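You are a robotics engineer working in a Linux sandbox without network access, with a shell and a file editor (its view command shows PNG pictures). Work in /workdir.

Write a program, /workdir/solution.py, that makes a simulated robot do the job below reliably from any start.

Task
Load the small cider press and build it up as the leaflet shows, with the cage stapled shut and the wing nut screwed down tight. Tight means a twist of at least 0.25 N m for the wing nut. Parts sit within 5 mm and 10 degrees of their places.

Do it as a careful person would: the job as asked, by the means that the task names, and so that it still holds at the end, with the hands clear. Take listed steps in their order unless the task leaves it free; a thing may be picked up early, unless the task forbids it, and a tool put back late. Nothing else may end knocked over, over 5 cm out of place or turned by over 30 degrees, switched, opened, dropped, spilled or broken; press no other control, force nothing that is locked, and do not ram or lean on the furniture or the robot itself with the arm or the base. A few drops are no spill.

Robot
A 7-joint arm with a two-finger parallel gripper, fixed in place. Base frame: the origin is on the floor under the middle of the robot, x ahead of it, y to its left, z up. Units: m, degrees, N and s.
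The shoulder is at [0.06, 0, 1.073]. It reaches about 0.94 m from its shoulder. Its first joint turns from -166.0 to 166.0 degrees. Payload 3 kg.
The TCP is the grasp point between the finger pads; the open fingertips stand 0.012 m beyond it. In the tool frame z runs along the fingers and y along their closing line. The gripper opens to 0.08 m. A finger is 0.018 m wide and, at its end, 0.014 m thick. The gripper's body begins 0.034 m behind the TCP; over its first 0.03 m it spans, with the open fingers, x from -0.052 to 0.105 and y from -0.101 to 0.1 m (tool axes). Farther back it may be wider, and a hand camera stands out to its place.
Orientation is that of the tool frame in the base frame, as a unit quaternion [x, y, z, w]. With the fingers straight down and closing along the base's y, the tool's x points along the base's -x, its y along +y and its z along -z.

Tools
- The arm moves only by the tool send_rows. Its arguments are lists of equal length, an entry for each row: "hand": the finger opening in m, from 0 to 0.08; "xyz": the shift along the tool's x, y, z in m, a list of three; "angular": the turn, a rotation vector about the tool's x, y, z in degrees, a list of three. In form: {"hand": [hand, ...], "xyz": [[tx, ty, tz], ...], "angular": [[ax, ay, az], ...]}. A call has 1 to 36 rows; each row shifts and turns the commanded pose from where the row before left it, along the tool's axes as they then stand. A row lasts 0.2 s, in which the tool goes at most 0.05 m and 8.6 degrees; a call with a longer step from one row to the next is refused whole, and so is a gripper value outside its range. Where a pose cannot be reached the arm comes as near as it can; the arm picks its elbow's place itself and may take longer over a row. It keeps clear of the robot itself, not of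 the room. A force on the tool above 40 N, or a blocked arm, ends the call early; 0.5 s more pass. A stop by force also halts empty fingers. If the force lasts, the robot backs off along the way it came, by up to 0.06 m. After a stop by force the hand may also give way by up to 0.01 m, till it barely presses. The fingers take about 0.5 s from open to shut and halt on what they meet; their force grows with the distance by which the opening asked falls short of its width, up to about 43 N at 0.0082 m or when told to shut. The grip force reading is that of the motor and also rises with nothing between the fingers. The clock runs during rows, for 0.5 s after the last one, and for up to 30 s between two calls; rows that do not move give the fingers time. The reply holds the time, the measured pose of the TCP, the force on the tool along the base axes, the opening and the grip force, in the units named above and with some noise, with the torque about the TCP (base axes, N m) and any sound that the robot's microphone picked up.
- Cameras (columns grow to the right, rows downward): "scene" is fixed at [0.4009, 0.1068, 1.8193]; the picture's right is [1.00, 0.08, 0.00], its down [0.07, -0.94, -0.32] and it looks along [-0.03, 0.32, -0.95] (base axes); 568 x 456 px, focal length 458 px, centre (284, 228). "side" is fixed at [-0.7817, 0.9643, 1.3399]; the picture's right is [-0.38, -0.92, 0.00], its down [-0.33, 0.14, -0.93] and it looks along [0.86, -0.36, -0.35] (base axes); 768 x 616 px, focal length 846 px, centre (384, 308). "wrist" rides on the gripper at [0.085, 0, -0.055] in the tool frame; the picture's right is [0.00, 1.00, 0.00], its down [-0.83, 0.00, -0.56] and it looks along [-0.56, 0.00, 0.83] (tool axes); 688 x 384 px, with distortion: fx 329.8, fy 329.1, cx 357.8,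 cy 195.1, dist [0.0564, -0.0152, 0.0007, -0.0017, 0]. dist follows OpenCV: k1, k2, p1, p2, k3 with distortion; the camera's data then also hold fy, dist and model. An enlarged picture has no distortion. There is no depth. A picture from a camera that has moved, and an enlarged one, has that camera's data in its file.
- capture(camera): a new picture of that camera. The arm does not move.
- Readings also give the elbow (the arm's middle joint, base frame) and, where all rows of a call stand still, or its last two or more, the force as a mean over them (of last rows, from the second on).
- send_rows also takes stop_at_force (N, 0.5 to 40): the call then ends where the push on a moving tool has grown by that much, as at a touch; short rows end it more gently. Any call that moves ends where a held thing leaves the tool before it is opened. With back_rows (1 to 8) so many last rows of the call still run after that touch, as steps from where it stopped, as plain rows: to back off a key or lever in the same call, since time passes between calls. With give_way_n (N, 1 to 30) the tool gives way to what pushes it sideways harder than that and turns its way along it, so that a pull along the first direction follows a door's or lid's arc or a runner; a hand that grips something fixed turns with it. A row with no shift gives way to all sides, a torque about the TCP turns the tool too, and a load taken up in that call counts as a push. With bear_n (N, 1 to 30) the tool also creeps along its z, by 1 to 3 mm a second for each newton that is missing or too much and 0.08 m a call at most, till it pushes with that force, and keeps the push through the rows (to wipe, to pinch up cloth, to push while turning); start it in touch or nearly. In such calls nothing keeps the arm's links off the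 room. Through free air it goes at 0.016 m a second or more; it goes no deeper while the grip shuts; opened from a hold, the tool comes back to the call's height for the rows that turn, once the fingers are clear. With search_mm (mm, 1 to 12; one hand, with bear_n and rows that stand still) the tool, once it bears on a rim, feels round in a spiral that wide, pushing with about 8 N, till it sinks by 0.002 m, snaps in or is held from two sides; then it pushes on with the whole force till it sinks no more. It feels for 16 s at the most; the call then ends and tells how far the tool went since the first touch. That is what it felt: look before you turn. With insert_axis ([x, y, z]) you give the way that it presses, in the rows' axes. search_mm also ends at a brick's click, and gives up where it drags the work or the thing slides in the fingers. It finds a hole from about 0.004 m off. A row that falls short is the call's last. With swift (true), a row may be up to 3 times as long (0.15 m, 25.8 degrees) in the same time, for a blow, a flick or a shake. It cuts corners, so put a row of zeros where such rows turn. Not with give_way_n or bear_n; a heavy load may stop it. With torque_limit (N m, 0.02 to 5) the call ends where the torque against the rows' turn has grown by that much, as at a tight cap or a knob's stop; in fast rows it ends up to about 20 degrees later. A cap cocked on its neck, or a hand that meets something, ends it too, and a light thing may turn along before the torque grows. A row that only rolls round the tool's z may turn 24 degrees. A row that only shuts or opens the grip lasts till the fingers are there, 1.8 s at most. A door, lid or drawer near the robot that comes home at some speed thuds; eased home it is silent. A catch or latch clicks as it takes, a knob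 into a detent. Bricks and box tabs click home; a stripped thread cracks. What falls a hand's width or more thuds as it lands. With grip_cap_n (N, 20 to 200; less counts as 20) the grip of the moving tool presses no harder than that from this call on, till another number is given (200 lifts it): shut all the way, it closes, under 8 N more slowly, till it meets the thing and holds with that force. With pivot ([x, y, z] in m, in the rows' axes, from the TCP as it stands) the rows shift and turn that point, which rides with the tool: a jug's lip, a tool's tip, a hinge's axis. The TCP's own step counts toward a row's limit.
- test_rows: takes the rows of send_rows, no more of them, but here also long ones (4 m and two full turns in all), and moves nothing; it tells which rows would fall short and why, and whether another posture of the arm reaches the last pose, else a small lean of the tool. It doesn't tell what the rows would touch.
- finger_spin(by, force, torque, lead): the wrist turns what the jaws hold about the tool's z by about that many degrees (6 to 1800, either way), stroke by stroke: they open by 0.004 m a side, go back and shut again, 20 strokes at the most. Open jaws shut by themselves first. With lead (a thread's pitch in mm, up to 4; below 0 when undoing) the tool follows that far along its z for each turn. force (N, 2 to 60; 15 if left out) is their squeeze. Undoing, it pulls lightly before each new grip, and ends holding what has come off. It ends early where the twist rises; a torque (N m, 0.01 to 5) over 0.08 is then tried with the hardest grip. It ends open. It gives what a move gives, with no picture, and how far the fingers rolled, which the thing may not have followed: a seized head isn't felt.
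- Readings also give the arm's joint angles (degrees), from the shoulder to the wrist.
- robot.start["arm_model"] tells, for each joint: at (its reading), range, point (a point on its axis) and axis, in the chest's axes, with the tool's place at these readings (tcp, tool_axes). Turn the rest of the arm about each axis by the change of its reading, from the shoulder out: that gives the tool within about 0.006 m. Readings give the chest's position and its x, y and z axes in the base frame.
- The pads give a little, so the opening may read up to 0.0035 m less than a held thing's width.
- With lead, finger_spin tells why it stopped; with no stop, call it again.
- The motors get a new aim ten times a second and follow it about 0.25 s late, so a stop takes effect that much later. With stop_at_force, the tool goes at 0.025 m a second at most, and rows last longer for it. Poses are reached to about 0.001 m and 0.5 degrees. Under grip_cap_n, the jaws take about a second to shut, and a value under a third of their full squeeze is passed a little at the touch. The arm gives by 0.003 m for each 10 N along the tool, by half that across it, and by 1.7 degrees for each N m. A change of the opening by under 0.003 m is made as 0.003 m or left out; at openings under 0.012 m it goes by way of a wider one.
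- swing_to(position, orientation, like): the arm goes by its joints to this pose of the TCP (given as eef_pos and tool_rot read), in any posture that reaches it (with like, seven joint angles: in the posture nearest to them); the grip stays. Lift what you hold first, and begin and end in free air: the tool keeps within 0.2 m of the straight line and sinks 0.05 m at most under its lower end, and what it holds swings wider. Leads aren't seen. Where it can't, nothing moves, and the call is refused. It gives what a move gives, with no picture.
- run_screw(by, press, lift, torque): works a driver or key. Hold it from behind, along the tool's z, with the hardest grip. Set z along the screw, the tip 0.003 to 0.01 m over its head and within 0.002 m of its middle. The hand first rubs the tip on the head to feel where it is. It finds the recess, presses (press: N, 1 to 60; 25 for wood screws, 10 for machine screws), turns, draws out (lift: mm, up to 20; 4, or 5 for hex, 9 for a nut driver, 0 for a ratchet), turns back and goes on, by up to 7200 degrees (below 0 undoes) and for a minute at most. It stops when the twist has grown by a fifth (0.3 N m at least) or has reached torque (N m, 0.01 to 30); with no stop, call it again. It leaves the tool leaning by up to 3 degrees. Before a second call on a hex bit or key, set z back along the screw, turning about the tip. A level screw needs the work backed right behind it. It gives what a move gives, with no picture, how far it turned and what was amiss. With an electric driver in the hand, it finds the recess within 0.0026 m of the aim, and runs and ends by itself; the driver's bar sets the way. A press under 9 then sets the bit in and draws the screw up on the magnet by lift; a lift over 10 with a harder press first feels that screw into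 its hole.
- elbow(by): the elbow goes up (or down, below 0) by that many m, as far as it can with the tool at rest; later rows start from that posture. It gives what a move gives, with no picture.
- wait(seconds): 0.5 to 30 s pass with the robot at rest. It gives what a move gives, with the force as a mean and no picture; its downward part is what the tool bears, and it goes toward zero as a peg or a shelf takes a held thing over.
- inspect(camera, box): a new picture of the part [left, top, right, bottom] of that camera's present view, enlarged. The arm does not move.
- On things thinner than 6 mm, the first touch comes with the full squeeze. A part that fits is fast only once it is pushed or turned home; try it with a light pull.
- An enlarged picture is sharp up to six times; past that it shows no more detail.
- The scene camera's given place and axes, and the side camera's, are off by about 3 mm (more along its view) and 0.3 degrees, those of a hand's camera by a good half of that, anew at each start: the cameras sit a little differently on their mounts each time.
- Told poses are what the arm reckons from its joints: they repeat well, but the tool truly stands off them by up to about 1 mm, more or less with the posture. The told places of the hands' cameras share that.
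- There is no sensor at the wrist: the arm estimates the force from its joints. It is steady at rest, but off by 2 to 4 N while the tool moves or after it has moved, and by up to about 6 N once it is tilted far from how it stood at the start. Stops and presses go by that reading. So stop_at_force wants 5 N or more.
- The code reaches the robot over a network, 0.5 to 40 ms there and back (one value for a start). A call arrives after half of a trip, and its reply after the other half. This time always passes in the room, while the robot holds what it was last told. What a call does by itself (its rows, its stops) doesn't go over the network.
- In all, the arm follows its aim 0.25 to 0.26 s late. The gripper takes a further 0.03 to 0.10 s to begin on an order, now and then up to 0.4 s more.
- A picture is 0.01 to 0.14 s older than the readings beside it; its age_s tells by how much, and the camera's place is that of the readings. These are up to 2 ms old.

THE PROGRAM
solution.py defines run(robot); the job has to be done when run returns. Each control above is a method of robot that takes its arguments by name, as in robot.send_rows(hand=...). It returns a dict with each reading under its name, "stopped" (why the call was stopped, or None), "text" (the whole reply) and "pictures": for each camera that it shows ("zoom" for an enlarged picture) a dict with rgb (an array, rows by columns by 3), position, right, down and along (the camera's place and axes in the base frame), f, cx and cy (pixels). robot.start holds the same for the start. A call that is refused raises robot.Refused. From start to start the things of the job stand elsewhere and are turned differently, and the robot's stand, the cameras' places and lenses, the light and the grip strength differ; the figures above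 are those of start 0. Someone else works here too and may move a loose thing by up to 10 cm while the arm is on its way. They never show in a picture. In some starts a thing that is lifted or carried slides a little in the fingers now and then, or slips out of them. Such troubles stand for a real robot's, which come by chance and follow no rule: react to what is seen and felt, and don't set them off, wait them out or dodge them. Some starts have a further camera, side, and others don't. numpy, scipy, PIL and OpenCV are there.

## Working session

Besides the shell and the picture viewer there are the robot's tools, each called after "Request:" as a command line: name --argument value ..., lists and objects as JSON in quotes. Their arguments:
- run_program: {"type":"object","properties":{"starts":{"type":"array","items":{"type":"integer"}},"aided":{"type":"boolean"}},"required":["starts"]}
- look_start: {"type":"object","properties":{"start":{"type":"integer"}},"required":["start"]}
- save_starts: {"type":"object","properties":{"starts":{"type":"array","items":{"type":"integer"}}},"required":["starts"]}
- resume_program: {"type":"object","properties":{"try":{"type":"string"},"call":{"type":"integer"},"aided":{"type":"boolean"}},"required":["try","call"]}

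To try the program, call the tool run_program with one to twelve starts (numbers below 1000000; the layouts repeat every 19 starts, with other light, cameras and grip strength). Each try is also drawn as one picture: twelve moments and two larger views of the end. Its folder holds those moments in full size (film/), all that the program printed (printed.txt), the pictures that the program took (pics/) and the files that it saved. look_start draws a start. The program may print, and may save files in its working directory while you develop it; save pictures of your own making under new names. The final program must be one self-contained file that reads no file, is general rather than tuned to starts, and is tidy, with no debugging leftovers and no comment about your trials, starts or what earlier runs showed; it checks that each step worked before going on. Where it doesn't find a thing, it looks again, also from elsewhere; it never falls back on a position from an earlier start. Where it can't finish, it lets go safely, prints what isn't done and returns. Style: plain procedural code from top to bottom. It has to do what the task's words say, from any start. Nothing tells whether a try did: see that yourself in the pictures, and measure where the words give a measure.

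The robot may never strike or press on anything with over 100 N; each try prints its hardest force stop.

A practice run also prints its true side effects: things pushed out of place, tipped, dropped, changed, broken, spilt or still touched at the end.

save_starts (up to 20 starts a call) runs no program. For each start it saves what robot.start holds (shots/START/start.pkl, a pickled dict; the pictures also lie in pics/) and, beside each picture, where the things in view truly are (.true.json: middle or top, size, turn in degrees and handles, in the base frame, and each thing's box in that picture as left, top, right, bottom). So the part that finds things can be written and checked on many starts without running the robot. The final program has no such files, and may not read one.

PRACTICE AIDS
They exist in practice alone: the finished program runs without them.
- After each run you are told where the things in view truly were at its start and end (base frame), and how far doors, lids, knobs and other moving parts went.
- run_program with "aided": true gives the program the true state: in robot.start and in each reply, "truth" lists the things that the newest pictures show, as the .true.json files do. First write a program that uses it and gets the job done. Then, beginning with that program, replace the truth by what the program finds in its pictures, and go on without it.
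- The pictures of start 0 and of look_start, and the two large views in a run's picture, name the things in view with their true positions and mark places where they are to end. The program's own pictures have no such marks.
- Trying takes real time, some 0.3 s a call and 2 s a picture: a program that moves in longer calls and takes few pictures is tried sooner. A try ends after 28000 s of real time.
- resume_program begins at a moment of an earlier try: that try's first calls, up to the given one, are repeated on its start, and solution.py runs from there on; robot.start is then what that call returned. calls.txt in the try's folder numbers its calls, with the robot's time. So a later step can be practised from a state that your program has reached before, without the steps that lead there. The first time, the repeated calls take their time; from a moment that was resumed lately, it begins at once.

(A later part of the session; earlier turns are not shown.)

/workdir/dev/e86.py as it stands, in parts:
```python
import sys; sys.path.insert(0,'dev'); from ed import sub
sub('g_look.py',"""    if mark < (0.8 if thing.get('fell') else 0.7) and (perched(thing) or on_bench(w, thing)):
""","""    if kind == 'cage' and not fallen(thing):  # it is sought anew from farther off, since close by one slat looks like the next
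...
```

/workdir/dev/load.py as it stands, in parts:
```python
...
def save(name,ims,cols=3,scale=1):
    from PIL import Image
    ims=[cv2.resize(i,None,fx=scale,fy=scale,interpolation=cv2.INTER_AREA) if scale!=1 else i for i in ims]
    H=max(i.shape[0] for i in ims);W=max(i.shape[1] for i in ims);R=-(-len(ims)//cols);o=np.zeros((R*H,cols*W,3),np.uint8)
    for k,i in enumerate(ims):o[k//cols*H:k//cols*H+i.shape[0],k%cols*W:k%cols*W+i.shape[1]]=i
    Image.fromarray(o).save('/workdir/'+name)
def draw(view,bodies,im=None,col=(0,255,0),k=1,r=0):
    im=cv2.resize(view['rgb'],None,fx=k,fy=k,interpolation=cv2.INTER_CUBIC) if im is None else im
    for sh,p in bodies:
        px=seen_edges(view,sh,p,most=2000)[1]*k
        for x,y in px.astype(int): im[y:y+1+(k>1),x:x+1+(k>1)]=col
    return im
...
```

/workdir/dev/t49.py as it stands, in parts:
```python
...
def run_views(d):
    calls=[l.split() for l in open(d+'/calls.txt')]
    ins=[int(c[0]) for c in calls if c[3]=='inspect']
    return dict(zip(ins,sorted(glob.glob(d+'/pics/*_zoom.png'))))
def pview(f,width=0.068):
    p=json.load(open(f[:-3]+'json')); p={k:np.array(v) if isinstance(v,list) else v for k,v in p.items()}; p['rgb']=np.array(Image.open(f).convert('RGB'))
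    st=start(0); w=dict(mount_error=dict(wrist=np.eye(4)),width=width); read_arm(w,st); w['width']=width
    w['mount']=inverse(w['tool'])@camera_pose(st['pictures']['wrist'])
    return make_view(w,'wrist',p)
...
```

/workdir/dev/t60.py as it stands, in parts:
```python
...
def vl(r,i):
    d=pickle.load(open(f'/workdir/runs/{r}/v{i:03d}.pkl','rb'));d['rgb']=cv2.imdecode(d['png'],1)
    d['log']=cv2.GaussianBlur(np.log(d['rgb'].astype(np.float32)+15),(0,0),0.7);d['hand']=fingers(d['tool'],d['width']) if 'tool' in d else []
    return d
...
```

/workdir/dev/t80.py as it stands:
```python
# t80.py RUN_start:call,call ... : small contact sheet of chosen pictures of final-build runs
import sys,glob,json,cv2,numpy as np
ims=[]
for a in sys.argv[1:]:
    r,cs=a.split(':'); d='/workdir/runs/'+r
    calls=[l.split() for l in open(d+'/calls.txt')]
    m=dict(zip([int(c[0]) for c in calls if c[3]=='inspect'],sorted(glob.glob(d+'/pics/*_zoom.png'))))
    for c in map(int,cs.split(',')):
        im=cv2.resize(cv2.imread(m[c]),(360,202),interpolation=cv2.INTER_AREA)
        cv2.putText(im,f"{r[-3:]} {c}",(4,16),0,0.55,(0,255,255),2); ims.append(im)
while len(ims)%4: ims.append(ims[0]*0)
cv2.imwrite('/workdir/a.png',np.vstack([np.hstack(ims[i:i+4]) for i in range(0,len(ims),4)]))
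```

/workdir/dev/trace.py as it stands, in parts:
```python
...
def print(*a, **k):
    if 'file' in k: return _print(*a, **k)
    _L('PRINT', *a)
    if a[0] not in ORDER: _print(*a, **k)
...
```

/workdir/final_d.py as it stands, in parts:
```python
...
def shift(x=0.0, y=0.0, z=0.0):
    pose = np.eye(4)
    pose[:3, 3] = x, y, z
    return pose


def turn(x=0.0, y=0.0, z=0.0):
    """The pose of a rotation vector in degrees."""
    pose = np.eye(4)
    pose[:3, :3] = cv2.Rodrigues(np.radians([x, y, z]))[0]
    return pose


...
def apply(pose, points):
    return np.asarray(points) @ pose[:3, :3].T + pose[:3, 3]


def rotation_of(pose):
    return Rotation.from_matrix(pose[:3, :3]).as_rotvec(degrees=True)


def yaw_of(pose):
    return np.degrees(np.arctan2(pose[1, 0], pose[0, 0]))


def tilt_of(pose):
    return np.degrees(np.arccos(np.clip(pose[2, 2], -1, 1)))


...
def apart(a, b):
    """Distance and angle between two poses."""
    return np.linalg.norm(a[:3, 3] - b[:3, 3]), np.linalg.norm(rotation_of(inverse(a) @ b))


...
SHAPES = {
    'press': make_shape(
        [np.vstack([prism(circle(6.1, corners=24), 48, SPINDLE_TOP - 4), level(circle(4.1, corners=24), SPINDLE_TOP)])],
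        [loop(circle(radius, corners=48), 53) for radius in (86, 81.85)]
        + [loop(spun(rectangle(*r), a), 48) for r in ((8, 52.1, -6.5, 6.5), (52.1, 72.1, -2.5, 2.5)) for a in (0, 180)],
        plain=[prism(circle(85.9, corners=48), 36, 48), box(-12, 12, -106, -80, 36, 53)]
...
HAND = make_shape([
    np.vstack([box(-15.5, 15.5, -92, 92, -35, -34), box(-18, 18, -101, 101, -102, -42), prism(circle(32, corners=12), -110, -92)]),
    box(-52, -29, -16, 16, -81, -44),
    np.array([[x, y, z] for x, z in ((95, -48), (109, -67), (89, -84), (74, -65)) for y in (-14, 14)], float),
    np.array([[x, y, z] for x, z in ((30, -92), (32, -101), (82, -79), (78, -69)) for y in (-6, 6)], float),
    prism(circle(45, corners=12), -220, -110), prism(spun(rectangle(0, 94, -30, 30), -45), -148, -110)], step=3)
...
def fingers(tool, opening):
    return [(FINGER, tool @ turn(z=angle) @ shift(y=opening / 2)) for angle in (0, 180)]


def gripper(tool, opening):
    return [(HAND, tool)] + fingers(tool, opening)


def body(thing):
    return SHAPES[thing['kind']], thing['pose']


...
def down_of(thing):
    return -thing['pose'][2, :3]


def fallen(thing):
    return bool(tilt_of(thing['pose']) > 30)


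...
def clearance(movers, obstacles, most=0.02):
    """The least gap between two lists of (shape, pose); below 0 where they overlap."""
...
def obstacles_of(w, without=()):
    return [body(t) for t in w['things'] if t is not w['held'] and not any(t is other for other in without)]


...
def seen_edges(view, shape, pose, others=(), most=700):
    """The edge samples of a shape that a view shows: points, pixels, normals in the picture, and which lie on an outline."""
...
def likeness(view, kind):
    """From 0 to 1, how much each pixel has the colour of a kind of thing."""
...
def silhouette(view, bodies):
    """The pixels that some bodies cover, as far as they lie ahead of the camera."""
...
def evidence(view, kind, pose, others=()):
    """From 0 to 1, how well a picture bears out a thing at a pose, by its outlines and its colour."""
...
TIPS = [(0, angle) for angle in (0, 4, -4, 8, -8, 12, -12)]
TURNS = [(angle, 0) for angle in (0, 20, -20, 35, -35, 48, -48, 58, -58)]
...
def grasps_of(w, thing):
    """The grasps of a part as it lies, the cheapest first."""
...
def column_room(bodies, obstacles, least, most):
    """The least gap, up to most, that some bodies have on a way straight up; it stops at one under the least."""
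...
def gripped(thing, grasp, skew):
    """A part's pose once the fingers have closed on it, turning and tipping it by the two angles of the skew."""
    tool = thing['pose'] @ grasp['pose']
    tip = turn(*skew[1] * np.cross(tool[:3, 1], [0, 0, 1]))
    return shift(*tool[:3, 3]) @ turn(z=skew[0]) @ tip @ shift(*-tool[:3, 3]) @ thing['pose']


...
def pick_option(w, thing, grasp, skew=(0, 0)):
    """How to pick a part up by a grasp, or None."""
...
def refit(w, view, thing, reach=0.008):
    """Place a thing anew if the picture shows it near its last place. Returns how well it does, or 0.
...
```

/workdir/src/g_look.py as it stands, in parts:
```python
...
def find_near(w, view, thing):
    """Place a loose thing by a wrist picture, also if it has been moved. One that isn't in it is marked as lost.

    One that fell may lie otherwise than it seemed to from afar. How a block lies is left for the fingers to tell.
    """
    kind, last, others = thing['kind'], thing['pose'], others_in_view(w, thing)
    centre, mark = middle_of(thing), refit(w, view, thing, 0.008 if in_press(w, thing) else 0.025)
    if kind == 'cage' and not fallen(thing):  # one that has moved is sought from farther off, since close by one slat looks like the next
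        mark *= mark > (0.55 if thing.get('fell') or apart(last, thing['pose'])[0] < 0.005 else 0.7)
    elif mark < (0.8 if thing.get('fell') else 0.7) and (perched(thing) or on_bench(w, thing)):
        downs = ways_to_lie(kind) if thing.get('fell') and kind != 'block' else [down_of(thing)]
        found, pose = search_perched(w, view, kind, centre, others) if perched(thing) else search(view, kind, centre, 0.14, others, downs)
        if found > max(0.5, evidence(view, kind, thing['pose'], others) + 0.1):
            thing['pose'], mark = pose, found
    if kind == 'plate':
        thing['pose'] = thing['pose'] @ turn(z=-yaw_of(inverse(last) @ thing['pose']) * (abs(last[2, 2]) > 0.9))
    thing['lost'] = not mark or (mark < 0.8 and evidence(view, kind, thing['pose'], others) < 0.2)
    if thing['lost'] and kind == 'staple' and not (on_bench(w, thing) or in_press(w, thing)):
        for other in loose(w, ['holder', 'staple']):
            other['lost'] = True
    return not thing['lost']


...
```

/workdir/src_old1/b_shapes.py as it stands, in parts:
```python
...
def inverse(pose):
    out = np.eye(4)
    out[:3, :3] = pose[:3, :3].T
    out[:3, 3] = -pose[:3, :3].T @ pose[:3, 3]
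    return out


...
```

View /workdir/a.png

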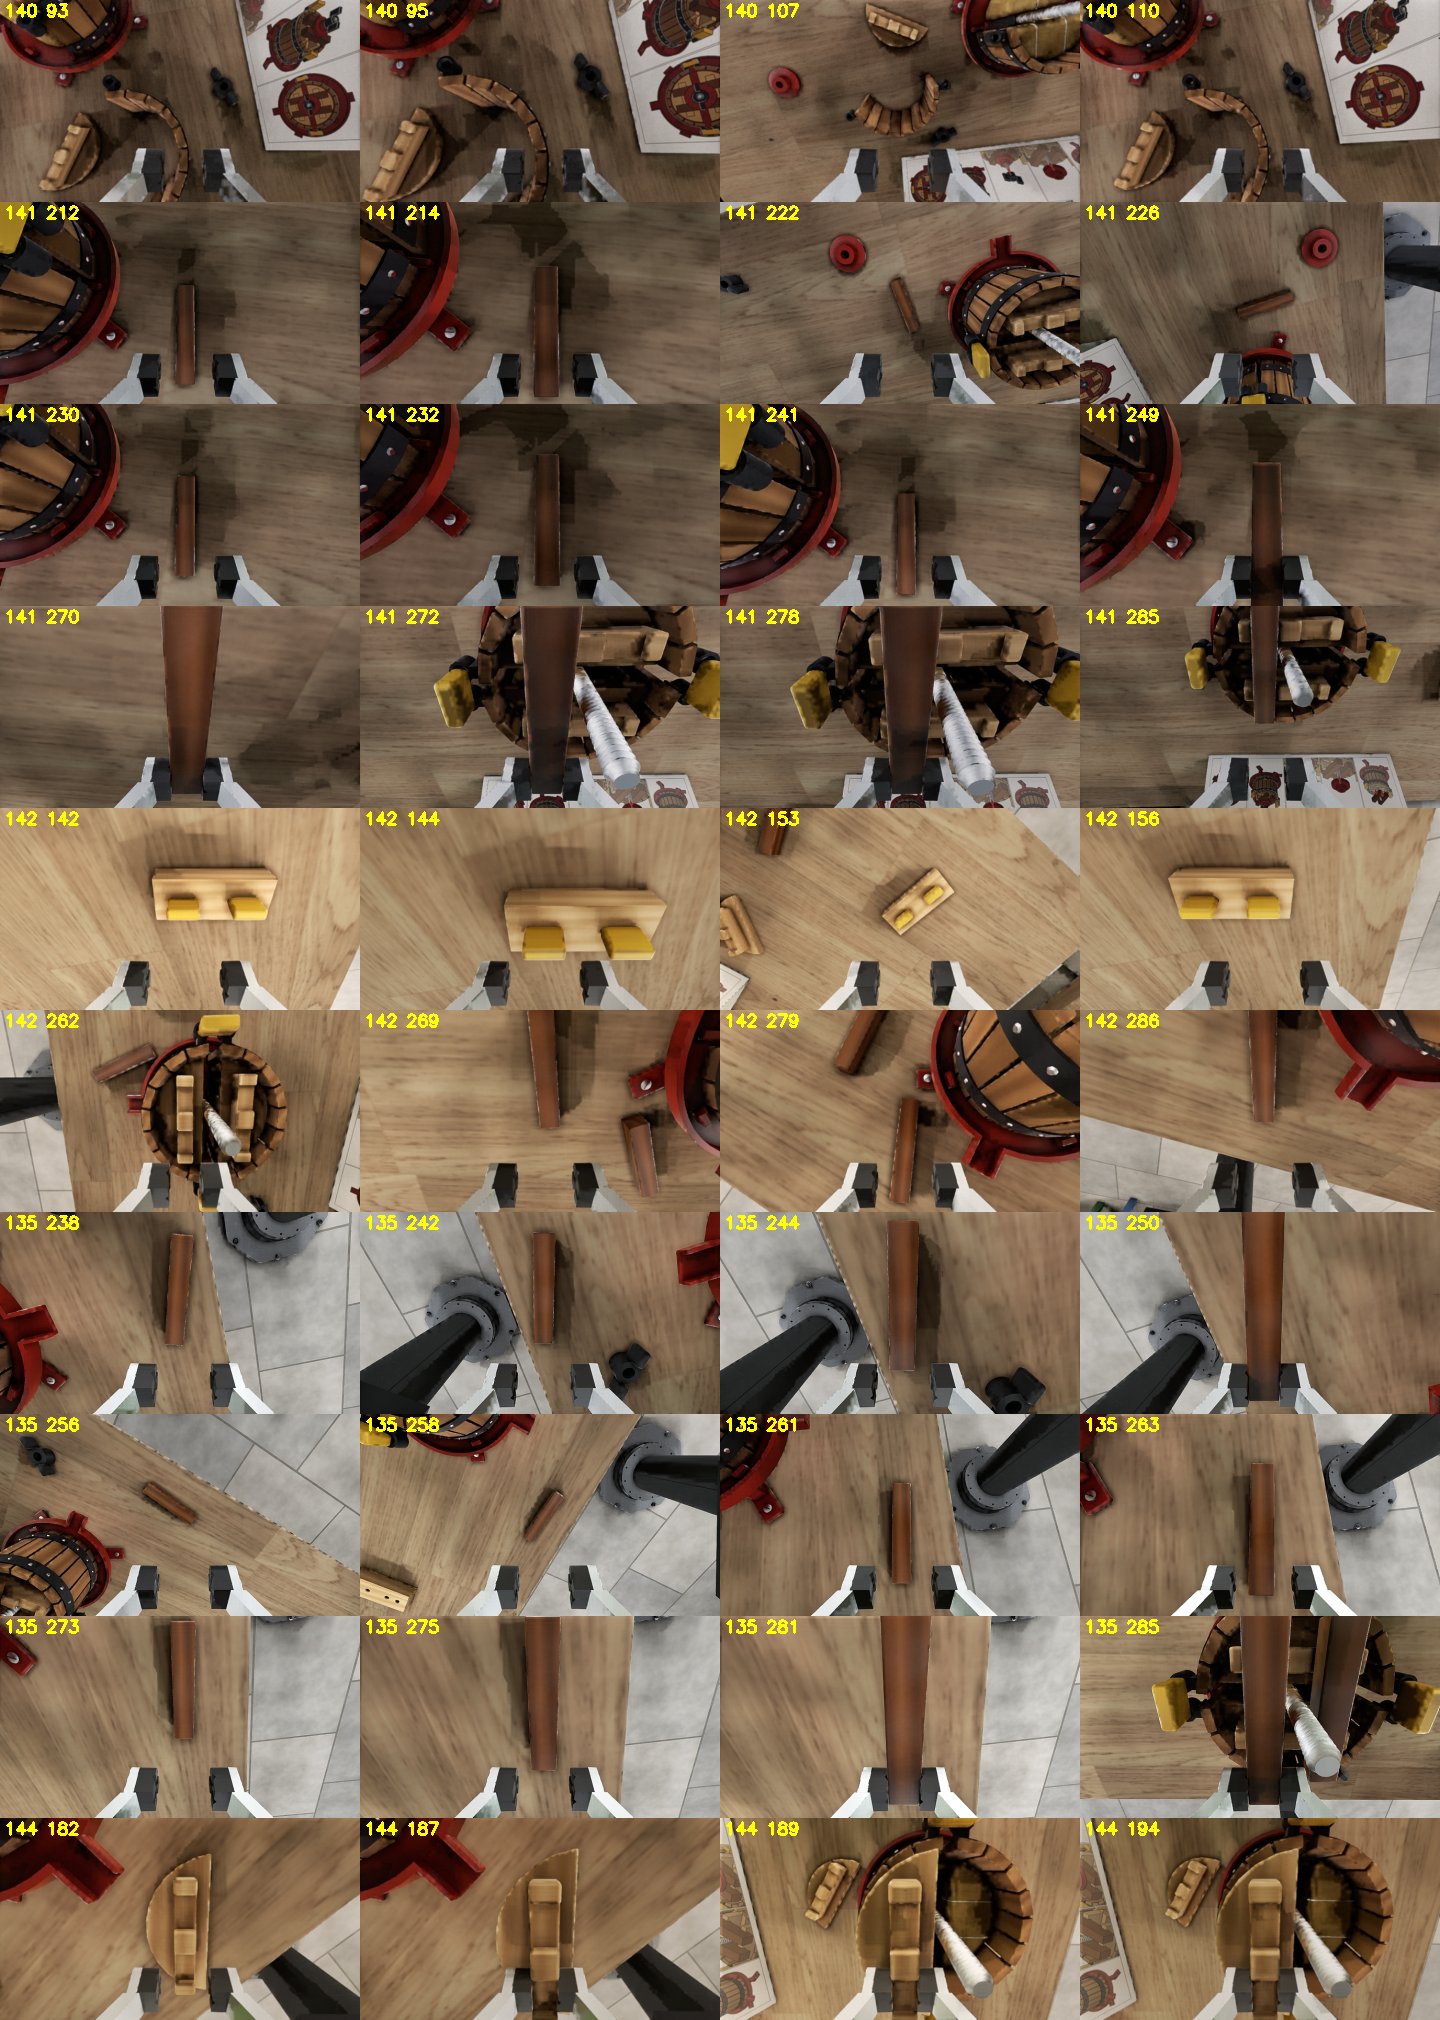

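```bash
cd /workdir && cat dev/t49.py; cat dev/load.py; cat dev/t60.py; sed -n 1,46p src/d_vision.py; sed -n 75,219p src/d_vision.py
```

```text
exec(open('/workdir/dev/load.py').read())
from PIL import Image
def run_views(d):
    calls=[l.split() for l in open(d+'/calls.txt')]
    ins=[int(c[0]) for c in calls if c[3]=='inspect']
    return dict(zip(ins,sorted(glob.glob(d+'/pics/*_zoom.png'))))
def pview(f,width=0.068):
    p=json.load(open(f[:-3]+'json')); p={k:np.array(v) if isinstance(v,list) else v for k,v in p.items()}; p['rgb']=np.array(Image.open(f).convert('RGB'))
    st=start(0); w=dict(mount_error=dict(wrist=np.eye(4)),width=width); read_arm(w,st); w['width']=width
    w['mount']=inverse(w['tool'])@camera_pose(st['pictures']['wrist'])
    return make_view(w,'wrist',p)
if __name__=='__main__':
    m=run_views('runs/067_start104'); ims=[]
    for c,wd in ((322,.03),(338,.068),(328,.068),(330,.068),(373,.036),(492,.068)):
        v=pview(m[c],wd); out=[]
        for down in [UPRIGHT,(0,0,1)]+DOWNS['nut']:
            e,p=search(v,'nut',np.array([.84,.2,.74]),.15,[],[down]); out.append((e,p))
        print(c,[round(e,2) for e,p in out], [np.round(apply(p,SHAPES['nut']['middle']),3) for e,p in out[:2] if p is not None])
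        for e,p in out[:2]:
            if p is not None:
                im=draw(v,[(SHAPES['nut'],p)],k=2); x,y=(project(v,apply(p,SHAPES['nut']['middle']))*2).astype(int)
                ims.append(im[max(0,y-130):y+130,max(0,x-200):x+200])
    save('a.png',ims,4)
import glob,sys,pickle,json
for _f in sorted(glob.glob('/workdir/src/*.py')): exec(compile(open(_f).read(),_f,'exec'))
NAMES={'pulp bundle':('bundle',31),'cage half':('cage',34.4),'cage staple':('staple',0),'half-moon board':('board',31),'press block':('block',0),'pressure plate':('plate',0),'wing nut':('nut',0),'staple block':('holder',0)}
def from_truth(t):
    k,o=NAMES[t['name']]
    return dict(kind=k,pose=shift(t['centre'][0],t['centre'][1],t['foot_top_z'][0]+(0.021 if k=='staple' else 0))@turn(z=t['yaw'])@shift(y=-o*MM))
def truth(s):
    T={}
    for c in ['scene','wrist','side']:
        for t in json.load(open(f'/workdir/shots/{s}/pics/000_{c}.true.json'))['things']:T[(t['name'],tuple(t['centre']))]=t
    L=[from_truth(t) for t in T.values() if t['name']!='staple block']
    st=[t for t in L if t['kind']=='staple'];h=between(st[0]['pose'],st[1]['pose'],.5);h[2,3]=.74
    return L+[dict(kind='holder',pose=h)]
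def start(s): return pickle.load(open(f'/workdir/shots/{s}/start.pkl','rb'))
def views(s):
    f=sorted(glob.glob(f'/workdir/runs/*_start{s}/views.pkl'))[-1];d=pickle.load(open(f,'rb'))
    for v in d['V'].values(): v['log']=cv2.GaussianBlur(np.log(v['rgb'].astype(np.float32)+15),(0,0),0.7)
    return d
def save(name,ims,cols=3,scale=1):
    from PIL import Image
    ims=[cv2.resize(i,None,fx=scale,fy=scale,interpolation=cv2.INTER_AREA) if scale!=1 else i for i in ims]
    H=max(i.shape[0] for i in ims);W=max(i.shape[1] for i in ims);R=-(-len(ims)//cols);o=np.zeros((R*H,cols*W,3),np.uint8)
    for k,i in enumerate(ims):o[k//cols*H:k//cols*H+i.shape[0],k%cols*W:k%cols*W+i.shape[1]]=i
    Image.fromarray(o).save('/workdir/'+name)
def draw(view,bodies,im=None,col=(0,255,0),k=1,r=0):
    im=cv2.resize(view['rgb'],None,fx=k,fy=k,interpolation=cv2.INTER_CUBIC) if im is None else im
    for sh,p in bodies:
        px=seen_edges(view,sh,p,most=2000)[1]*k
        for x,y in px.astype(int): im[y:y+1+(k>1),x:x+1+(k>1)]=col
    return im
def world(s):
    FX=pickle.load(open('/workdir/dev/fixed.pkl','rb'))[s];st=start(s)
    P=dict(kind='press',pose=pickle.load(open('/workdir/dev/press.pkl','rb'))[s])
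    w=dict(tried=[],edge=.238,chain=arm_chain(st),held=None,grasps={},press=P,things=[P,dict(kind='leaflet',pose=FX['leaflet'])]+truth(s),opening=.08)
    w['bench']=cv2.convexHull(np.vstack([apply(t['pose'],SHAPES[t['kind']]['corners'])[:,:2] for t in w['things']]).astype(np.float32))
    read_arm(w,st);w['aim']=w['tool'];return w
def vload(run,i):
    d=pickle.load(open(sorted(glob.glob(f'/workdir/runs/{run}*/v{i:03d}.pkl'),key=len)[0],'rb'));d['rgb']=cv2.imdecode(d['png'],1)
    d['log']=cv2.GaussianBlur(np.log(d['rgb'].astype(np.float32)+15),(0,0),0.7);d['hand']=fingers(d['tool'],d['width']) if 'tool' in d else []
    return d
def vbodies(v): return [(SHAPES[t['kind']],v['tool']@t['in_hand'] if i in v['held'] else t['pose']) for i,t in enumerate(v['things'])]
def vdraw(v,k=1):
    im=cv2.resize(v['rgb'],None,fx=k,fy=k,interpolation=cv2.INTER_CUBIC);B=vbodies(v)
    for i,(sh,p) in enumerate(B):
        for x,y in (seen_edges(v,sh,p,B[:i]+B[i+1:]+v['hand'],most=900)[1]*k).astype(int): im[y,x]=(0,255,0)
    return im
def show(run,ids,cols=3,over=True,k=1): save('a.png',[vdraw(vload(run,i),k) if over else vload(run,i)['rgb'] for i in ids],cols)
exec(open('/workdir/dev/load.py').read())
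def vl(r,i):
    d=pickle.load(open(f'/workdir/runs/{r}/v{i:03d}.pkl','rb'));d['rgb']=cv2.imdecode(d['png'],1)
    d['log']=cv2.GaussianBlur(np.log(d['rgb'].astype(np.float32)+15),(0,0),0.7);d['hand']=fingers(d['tool'],d['width']) if 'tool' in d else []
    return d
if __name__=='__main__':
    save('a.png',[vdraw(vl(a.split(':')[0],int(a.split(':')[1]))) for a in sys.argv[1:]],3,.9)

# ---------------------------------------------------------------- pictures

def camera_pose(picture):
    pose = shift(*picture['position'])
    pose[:3, :3] = Rotation.from_matrix(np.c_[picture['right'], picture['down'], picture['along']]).as_matrix()
    return pose


def make_view(w, camera, picture):
    """A picture with its camera's pose, put right by what is known of that camera's mount."""
    told = camera_pose(picture)
    view = dict(camera=camera, told=told, pose=told @ w['mount_error'][camera], f=picture['f'],
                centre=np.array([picture['cx'], picture['cy']]), rgb=picture['rgb'], hand=[],
                log=cv2.GaussianBlur(np.log(picture['rgb'].astype(np.float32) + 15), (0, 0), 0.7))
    if camera == 'wrist':
        view['tool'] = told @ inverse(w['mount'])
        view['hand'] = fingers(view['tool'], w['width'])
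    return view


def project(view, points):
    local = apply(inverse(view['pose']), points)
    return view['centre'] + view['f'] * local[..., :2] / np.maximum(local[..., 2:], 1e-3)


def on_level(view, pixels, z):
    """Where the rays through some pixels meet the level z."""
    flat = (np.atleast_2d(pixels) - view['centre']) / view['f']
    rays = np.c_[flat, np.ones(len(flat))] @ view['pose'][:3, :3].T
    return view['pose'][:3, 3] + rays * (z - view['pose'][2, 3]) / np.minimum(rays[:, 2:], -1e-3)


def in_picture(view, pixels, border=3):
    return ((pixels > border) & (pixels < np.array(view['rgb'].shape[1::-1]) - border)).all(-1)


def enlarge(w, camera, centre, width):
    """A new picture of a part of a camera's view, so many pixels wide."""
    size = np.array(w['lens'][camera]['rgb'].shape[1::-1])
    span = size * np.clip(width / size[0], 1 / 6, 1)
    corner = np.clip(centre - span / 2, 0, size - span)
    reply = w['robot'].inspect(camera=camera, box=[int(round(v)) for v in (*corner, *(corner + span))])
    return make_view(w, camera, reply['pictures']['zoom'])


            warp = np.c_[k * np.eye(2), centre - 0.5 - k * (tile['centre'] - 0.5)]
            cv2.warpAffine(tile['rgb'], warp, joined.shape[1::-1], joined, borderMode=cv2.BORDER_TRANSPARENT)
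    return make_view(w, 'scene', dict(lens, rgb=joined, f=lens['f'] * scale, cx=centre[0], cy=centre[1]))


# ---------------------------------------------------------------- fitting shapes to edges

def hidden(points, eye, shape, pose):
    """Which points a shape hides from the eye."""
    back = inverse(pose)
    points, eye = apply(back, points), apply(back, eye)
    rays = unit(eye - points)
    near = np.linalg.norm(np.cross(shape['middle'] - points, rays), axis=1) < shape['radius']
    out = np.zeros(len(points), bool)
    if near.any():
        slope = rays[near] @ shape['planes'][:, :3].T
        slope[np.abs(slope) < 1e-9] = 1e-9
        meet = -(points[near] @ shape['planes'][:, :3].T + shape['planes'][:, 3] + 1e-4) / slope
        enter = np.maximum.reduceat(np.where(slope < 0, meet, 0), shape['first'], axis=1)
        leave = np.minimum.reduceat(np.where(slope > 0, meet, 9), shape['first'], axis=1)
        out[near] = (np.maximum(enter, 0) < np.minimum(leave, np.linalg.norm(eye - points[near], axis=1)[:, None])).any(1)
    return out


def seen_edges(view, shape, pose, others=(), most=700):
    """The edge samples of a shape that a view shows: points, pixels, normals in the picture, and which lie on an outline."""
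    eye = view['pose'][:3, 3]
    rays = unit(apply(inverse(pose), eye) - shape['points'])
    left, right = (shape['left'] * rays).sum(1) > 0, (shape['right'] * rays).sum(1) > 0
    index = np.flatnonzero(((left ^ right) | (shape['sharp'] & left)) & (np.abs((shape['along'] * rays).sum(1)) < 0.9))
    index = index[in_picture(view, project(view, apply(pose, shape['points'][index])))]
    index = index[::1 + len(index) // most]
    for other, other_pose in [(shape, pose), *others]:
        index = index[~hidden(apply(pose, shape['points'][index]), eye, other, other_pose)]
    points = apply(pose, shape['points'][index])
    pixels = project(view, points)
    along = unit(project(view, points + 1e-4 * shape['along'][index] @ pose[:3, :3].T) - pixels)
    return points, pixels, along[:, ::-1] * [-1, 1], (left ^ right)[index]


def nearest_edges(view, pixels, normals, spread):
    """Along each normal, the offset to the picture's nearest strong edge, and its strength from 0 to 1."""
    offsets = np.arange(-2.5 * spread - 1, 2.5 * spread + 1.01, 0.5)
    profile = 0
    for aside in (-1.5, 0, 1.5):
        places = (pixels + aside * normals[:, ::-1] * [-1, 1] - 0.5)[:, None] + offsets[:, None] * normals[:, None]
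        profile = profile + cv2.remap(view['log'], places.astype(np.float32), None, cv2.INTER_LINEAR, borderMode=cv2.BORDER_REPLICATE) / 3
    slope = np.linalg.norm(profile[:, 2:] - profile[:, :-2], axis=2)
    before, here, after = slope[:, :-2], slope[:, 1:-1], slope[:, 2:]
    offsets = offsets[2:-2] + 0.25 * (before - after) / np.minimum(before - 2 * here + after, -1e-6)
    peaks = here * ((here >= before) & (here > after))
    best = np.arange(len(pixels)), (peaks ** 2 / (peaks ** 2 + 0.15 ** 2) * np.exp(-0.5 * (offsets / spread) ** 2)).argmax(1)
    return offsets[best] * (peaks[best] > 0), peaks[best] ** 2 / (peaks[best] ** 2 + 0.06 ** 2)


def pixels_per_mm(view, point):
    return view['f'] * MM / np.linalg.norm(point - view['pose'][:3, 3])


def edge_terms(view, shape, pose, others, spread):
    """Edge points, the pixels that each goes along its normal per m that it moves, its offset and its weight."""
    points, pixels, normals, _ = seen_edges(view, shape, pose, others)
    if not len(points):
        return points, points, np.zeros(0), np.zeros(0)
    spread = max(1.3, spread * pixels_per_mm(view, points.mean(0)))
    offsets, strength = nearest_edges(view, pixels, normals, spread)
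    local = apply(inverse(view['pose']), points)
    slopes = np.c_[normals, -(normals * local[:, :2]).sum(1) / local[:, 2]] * view['f'] / local[:, 2:]
    return points, slopes @ view['pose'][:3, :3].T, offsets, strength / (1 + (2 * offsets / spread) ** 2)


def motion_terms(points, slopes, frame):
    """Pixels per mm of shift and per degree of turn about the axes of a frame."""
    axes = frame[:3, :3]
    return np.c_[slopes @ axes * MM, np.radians(np.cross(points - frame[:3, 3], slopes) @ axes)]


def nudge(change):
    return shift(*(change[:3] * MM)) @ turn(*change[3:])


ON_BENCH, PERCHED = np.array([[30, 30, 0.01, 0.01, 0.01, 30], [30, 30, 10, 10, 10, 30]])
SPREADS = (3, 2, 1.5, 1, 0.7, 0.5, 0.5)


def fit_motion(views, bodies, frame, freedom, others=(), spreads=SPREADS):
    """The motion that lays some bodies together on to the edges of some pictures.

    The freedom tells how far they may shift (mm) and turn (degrees) along the
    axes of the frame, and the spreads how far (mm) edges are sought in each round.
    """
    motion, total, stiffness = np.eye(4), np.zeros(6), 4 / np.asarray(freedom, float) ** 2
    for spread in spreads:
        matrix, vector = np.diag(stiffness), -stiffness * total
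        moved = [(shape, motion @ pose) for shape, pose in bodies]
        for view, (i, (shape, pose)) in product(views, enumerate(moved)):
            points, slopes, offsets, weights = edge_terms(view, shape, pose, [*moved[:i], *moved[i + 1:], *others, *view['hand']], spread)
            terms = motion_terms(points, slopes, motion @ frame)
            matrix, vector = matrix + terms.T @ (terms * weights[:, None]), vector + terms.T @ (weights * offsets)
        change = np.linalg.solve(matrix, vector) * (1.3 if spread > 1 else 1)
        motion, total = motion @ frame @ nudge(change) @ inverse(frame), total + change
    return motion


def fit(view, shape, pose, others=(), freedom=None, spreads=SPREADS):
    """The pose near a given one at which a shape lies on the edges of a picture."""
    if freedom is None:
        freedom = ON_BENCH + np.array([0, 0, 0.2, 2, 2, 0]) * (shape is SHAPES['nut'] and tilt_of(pose) > 20)
    return fit_motion([view], [(shape, pose)], shift(*apply(pose, shape['middle'])), freedom, others, spreads) @ pose


def above_bench(shape, pose):
    return raised(pose, max(0, -lowest([(shape, pose)])))


def fit_perched(views, shape, pose, others):
    """The same for a shape that may lean on other things or lie on them, by pictures from several sides."""
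    pose = above_bench(shape, pose)
    return above_bench(shape, fit_motion(views, [(shape, pose)], shift(*apply(pose, shape['middle'])), PERCHED, others, (4, 3, *SPREADS)) @ pose)


def edge_support(view, shape, pose, others=()):
    """From 0 to 1, how well a picture bears out a shape's outlines at a pose."""
    points, pixels, normals, outline = seen_edges(view, shape, pose, [*others, *view['hand']])
    if not outline.any():
        return 0.0
    tolerance = max(1.3, 0.6 * pixels_per_mm(view, points.mean(0)))
    offsets, strength = nearest_edges(view, pixels[outline], normals[outline], 1.5 * tolerance)
    return float((strength * np.exp(-0.5 * (offsets / tolerance) ** 2)).sum() / max(outline.sum(), 40))


def calibrate(views, press):
    """Fit the error of a camera's mount together with the place of the press. Returns both."""
    error, total = np.eye(4), np.zeros(12)
    stiffness = 10 / np.array([2, 2, 2, 0.2, 0.2, 0.2, *ON_BENCH]) ** 2
    for spread in (6, 5, 4, 3, 3, 2, 2, 1.5, 1.5, 1, 1, 1, 0.7, 0.7):
        matrix, vector = np.diag(stiffness), -stiffness * total
        for view in views:
            view['pose'] = view['told'] @ error
            points, slopes, offsets, weights = edge_terms(view, SHAPES['press'], press, view['hand'], spread)
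            terms = np.c_[-motion_terms(points, slopes, view['pose']), motion_terms(points, slopes, press)]
            matrix, vector = matrix + terms.T @ (terms * weights[:, None]), vector + terms.T @ (weights * offsets)
        change = np.linalg.solve(matrix, vector)
        error, press, total = error @ nudge(change[:6]), press @ nudge(change[6:]), total + change
    return error, press
```

```bash
cd /workdir && export OMP_NUM_THREADS=1 OPENBLAS_NUM_THREADS=1
cat > dev/t81.py <<'EOF'
exec(open('/workdir/dev/t49.py').read().split("if __name__")[0])
ims=[]
for run,xy,yaw,cs in (('080_start145',(.342,.731),-149,(91,93,114,116,137,139,160,162)),('080_start146',(.591,.437),-156,(112,114)),('080_start143',(.359,.775),-50,(92,94))):
    m=run_views('runs/'+run)
    for c in cs:
        v=pview(m[c],0.023)
        pose=shift(*xy,.74)@turn(z=yaw)@shift(y=-.0344)
        w=dict(things=[],held=None); t=dict(kind='cage',pose=pose)
        others_in_view=lambda w,t:[]
        mk=refit(w,v,t,0.025)
        sh=SHAPES['cage']
        pts,px,nm,ol=seen_edges(v,sh,t['pose'],v['hand'])
        print(run,c,'mark %.2f'%mk,'ev %.2f'%evidence(v,'cage',t['pose']),'moved %.1f mm %.1f'%(apart(pose,t['pose'])[0]*1e3,apart(pose,t['pose'])[1]),'outline',ol.sum(),'all',len(ol), 'colour %.2f'%likeness(v,'cage')[silhouette(v,[(sh,t['pose'])])].mean())
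        if c in (91,93,112,114) and len(ims)<6: ims.append(draw(v,[(sh,t['pose'])]))
save('a.png',ims,2)
EOF
python3 dev/t81.py
```

```text
080_start145 91 mark 0.82 ev 0.35 moved 3.2 mm 0.2 outline 154 all 263 colour 0.28
080_start145 93 mark 0.77 ev 0.20 moved 4.4 mm 0.3 outline 96 all 174 colour 0.18
080_start145 114 mark 0.85 ev 0.38 moved 2.6 mm 0.2 outline 157 all 266 colour 0.29
080_start145 116 mark 0.79 ev 0.19 moved 2.6 mm 0.5 outline 98 all 182 colour 0.17
080_start145 137 mark 0.82 ev 0.34 moved 2.8 mm 0.2 outline 159 all 268 colour 0.29
080_start145 139 mark 0.84 ev 0.22 moved 2.7 mm 0.8 outline 98 all 180 colour 0.17
080_start145 160 mark 0.81 ev 0.34 moved 2.9 mm 0.2 outline 158 all 268 colour 0.29
080_start145 162 mark 0.81 ev 0.20 moved 2.6 mm 0.8 outline 96 all 179 colour 0.17
080_start146 112 mark 0.80 ev 0.80 moved 2.7 mm 0.3 outline 186 all 275 colour 0.43
080_start146 114 mark 0.68 ev 0.46 moved 5.7 mm 4.1 outline 142 all 231 colour 0.39
080_start143 92 mark 0.47 ev 0.17 moved 27.5 mm 5.1 outline 157 all 283 colour 0.24
080_start143 94 mark 0.00 ev 0.05 moved 0.0 mm 0.0 outline 148 all 261 colour 0.09
```

```bash
cd /workdir && export OMP_NUM_THREADS=1 OPENBLAS_NUM_THREADS=1 && python3 - <<'EOF'
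import sys
sys.path.insert(0,'dev'); from ed import sub
sub('g_look.py',"""    thing['lost'] = not mark or (mark < 0.8 and evidence(view, kind, thing['pose'], others) < 0.2)
""","""    least = 0.1 if kind == 'cage' and not fallen(thing) else 0.2  # a black hoop may fill much of the picture
    thing['lost'] = not mark or (mark < 0.8 and evidence(view, kind, thing['pose'], others) < least)
""")
EOF
grep -v '  \. ' runs/079_start6/log.txt | cut -c1-200 | sed -n 1,40p; ls runs/079_start6/*.pkl | tr '\n' ' ' | sed 's#runs/079_start6/##g'
```

```text
[17 51s] refit v1 staple 0.92 [0.1 0.1 0. ] [-0.  0. -1.]
[17 51s] refit v1 staple 0.93 [0.1 0.  0. ] [ 0.   0.  -0.4]
[31 70s] survey ['pr', 'le', 'pl', 'bu', 'bu', 'ho', 'bo', 'bo', 'ca', 'ca', 'bl', 'bl', 'nu', 'st', 'st'] mount [1.2 0.3 1.5] [0.  0.2 0. ]
[31 82s] == pick bundle [0.218, 0.457, 0.771] at [19. 30. 56.] lean 17 skew (0, 0) cost 1.6 aside [0. 0. 0.] t 46.2
[34 88s] refit v5 bundle 0.8 [ 1.   0.2 -0. ] [-0.   0.   0.3]
[36 91s] refit v6 bundle 0.75 [ 0.1 -0.  -0. ] [0.  0.  0.1]
[40 96s] hold v7 True [-0.2 -0.2 -0.2] [-0.4 -0.3  0.3] 0.77 w 0.0455
[41 98s] LAB drop bundle row 7 of 10 from press 65 height 72
[43 101s] travel failed [ 55.7  25.5  10.2 114.6 -27.6  49.2 -49.7] [-6.2 11.9 -5. ] [ 0.1 -0.2  0.7]
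[43 101s] lower False calls 3
[44 103s] == look round ['bundle'] t 71.7
[48 107s] found v8 []
[50 110s] found v9 []
[52 114s] found v10 []
[52 128s] PRINT bundle False [-17.  -24.8  -5.2] 158.3
[52 128s] PRINT bundle False [17.  24.8 -5.2] -21.7
[52 133s] == look round ['bundle'] t 85.5
[55 144s] found v11 []
[57 147s] found v12 []
[59 151s] found v13 []
[59 183s] PRINT bundle False [-17.5 -24.9  -4.6] 158.3
[59 183s] PRINT bundle False [17.5 24.9 -4.6] -21.7
[59 186s] == look round ['bundle'] t 113.0
[62 200s] found v14 []
[64 203s] found v15 []
[68 208s] found v16 []
[68 253s] PRINT bundle False [-17.4 -24.4  -4.4] 158.4
[68 253s] PRINT bundle False [17.4 24.4 -4.4] -21.6
[68 258s] == look round ['bundle'] t 152.2
[71 273s] found v17 []
[73 276s] found v18 []
[75 280s] found v19 []
[77 350s] found v20 []
[79 353s] found v21 []
[81 357s] found v22 []
[99 374s] found v23 []
[105 382s] found v24 []
[107 384s] found v25 []
[109 387s] found v26 []
[111 389s] refit v27 nut 0.92 [-1.9 -1.7 -0. ] [-0.  0.  0.]
fail043.pkl v001.pkl v002.pkl v003.pkl v004.pkl v005.pkl v006.pkl v007.pkl v008.pkl v009.pkl v010.pkl v011.pkl v012.pkl v013.pkl v014.pkl v015.pkl v016.pkl v017.pkl v018.pkl v019.pkl v020.pkl v021.pkl v022.pkl v023.pkl v024.pkl v025.pkl v026.pkl v027.pkl v028.pkl v029.pkl v030.pkl v031.pkl v032.pkl v033.pkl v034.pkl v035.pkl w031.pkl w044.pkl w052.pkl w059.pkl w068.pkl 
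```

```bash
cd /workdir && export OMP_NUM_THREADS=1 OPENBLAS_NUM_THREADS=1 && python3 dev/t60.py 079_start6:10 079_start6:11 079_start6:12 079_start1:31 079_start1:32 079_start1:33; cat dev/x_slip.py dev/p_all.py
```

```text
# ---- development: let parts fall on the way, at a random row
_slip = dict(rng=None, armed=False)
_SLIP_P, _SLIP_KINDS = globals().get('SLIP_P', 0.5), globals().get('SLIP_KINDS', ORDER)
_travel0, _send0, _pick0 = travel, send, pick_up
def pick_up(w, pick):
    if _slip['rng'] is None: _slip['rng'] = np.random.default_rng(int(abs(w['mount_error']['wrist'][0, 3]) * 1e9))
    ok = _pick0(w, pick); t = pick['thing']
    _slip['armed'] = ok and not t.get('tried') and t['kind'] in _SLIP_KINDS and _slip['rng'].random() < (0.1 if t.get('fell') else _SLIP_P)
    if ok: t['tried'] = True
    return ok
def travel(w, goal):
    _slip['in'] = True
    try: return _travel0(w, goal)
    finally: _slip['in'] = False
def send(w, poses, opening=None, **k):
    if not (_slip['armed'] and _slip.get('in') and w['held'] and len(poses) > 4): return _send0(w, poses, opening, **k)
    _slip['armed'] = False; n = int(_slip['rng'].integers(1, len(poses) - 1)); t = w['held']
    if not _send0(w, poses[:n], opening, **k): return False
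    m = apply(w['tool'] @ t['in_hand'], SHAPES[t['kind']]['middle'])
    _L('LAB drop', t['kind'], 'row', n, 'of', len(poses), 'from press %.0f' % (np.linalg.norm((m - w['press']['pose'][:3, 3])[:2]) / MM), 'height %.0f' % (lowest(carried(w, w['tool'])[3:]) / MM))
    _send0(w, poses[n:n + 1] * 2, min(.08, w['width'] + .014)); _send0(w, [w['aim']], 0)
    w['stopped'] = 'the held thing left the tool' if w['width'] < .004 else None
    return not w['stopped'] and _send0(w, poses[n + 1:], opening, **k)
def screw_down(w, nut):
    nut['placed'] = True; _L('LAB nut on spindle')

SLIP_P = 0.45
```

View /workdir/a.png

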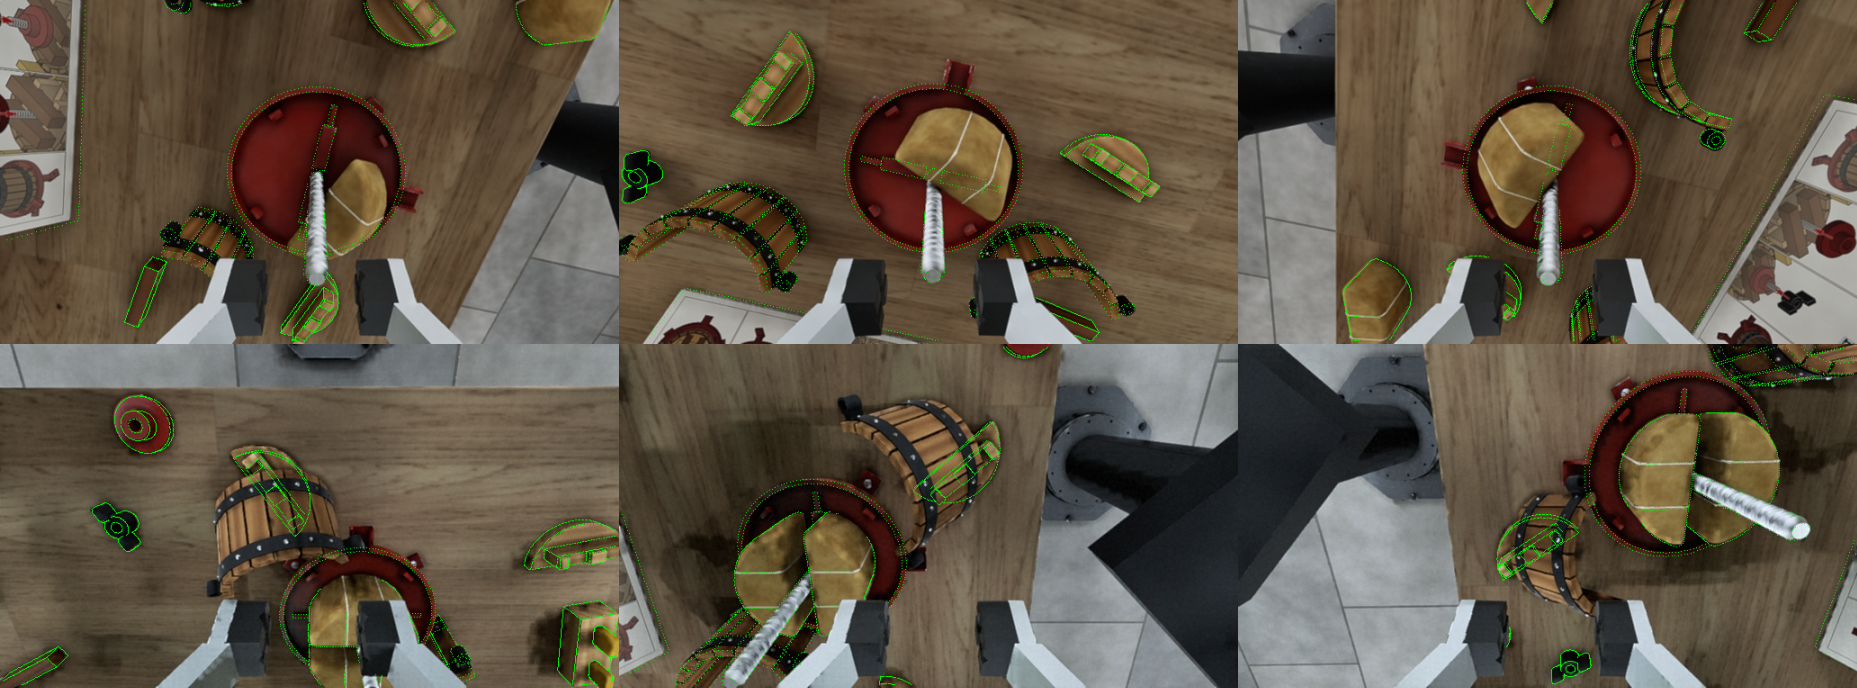

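```bash
cd /workdir && export OMP_NUM_THREADS=1 OPENBLAS_NUM_THREADS=1 && cat > dev/t82.py <<'EOF'
exec(open('/workdir/dev/t60.py').read().split("if __name__")[0])
import collections
w=pickle.load(open('runs/079_start6/w052.pkl','rb')); w['grasps']={}
print([(t['kind'],t.get('lost'),t.get('fell')) for t in w['things'] if t['kind']=='bundle'])
t=[t for t in w['things'] if t['kind']=='bundle' and t.get('fell')][0]
rel=inverse(w['press']['pose'])@t['pose']; print(rel[:3,3]*1e3,rotation_of(rel),tilt_of(rel),down_of(t), 'mid',apply(rel,SHAPES['bundle']['middle'])*1e3, fallen(t))
obs=obstacles_of(w,[t]); print('clear',clearance([body(t)],obs))
why=collections.Counter()
for g in grasps_of(w,t):
    for skew in TIPS[:5]+TURNS[1:]:
        tool=gripped(t,g,skew)@g['pose']
        op=g['width']+0.006
        r=(round(column_room([(HAND,tool)],obs,0.003,0.009),3), round(column_room(fingers(tool,op),obs,0.0006,0.003),4), round(clearance(gripper(tool,op),[body(t)],0.002),4))
        if skew==(0,0) and abs(g['lean'])<18: print(np.round(g['pose'][:3,3]*1e3),g['lean'],round(yaw_of(g['pose'])),r,pick_option(w,t,g,skew) is not None)
        why[pick_option(w,t,g,skew) is not None]+=1
print(why)
vs=[vl('079_start6',i) for i in (8,9,10)]
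save('a.png',[draw(v,[body(t)]) for v in vs],3,.9)
EOF
python3 dev/t82.py
```

```text
[('bundle', None, False), ('bundle', True, True)]
[-17.04815698 -24.82439972  38.78665394] [  8.41423773  42.89697958 153.01377269] 31.347367962046157 [-0.00234339 -0.52020498 -0.85403822] mid [-20.7845863  -34.4749099   81.38837632] True
clear -0.0030967280843583467
Counter()
```

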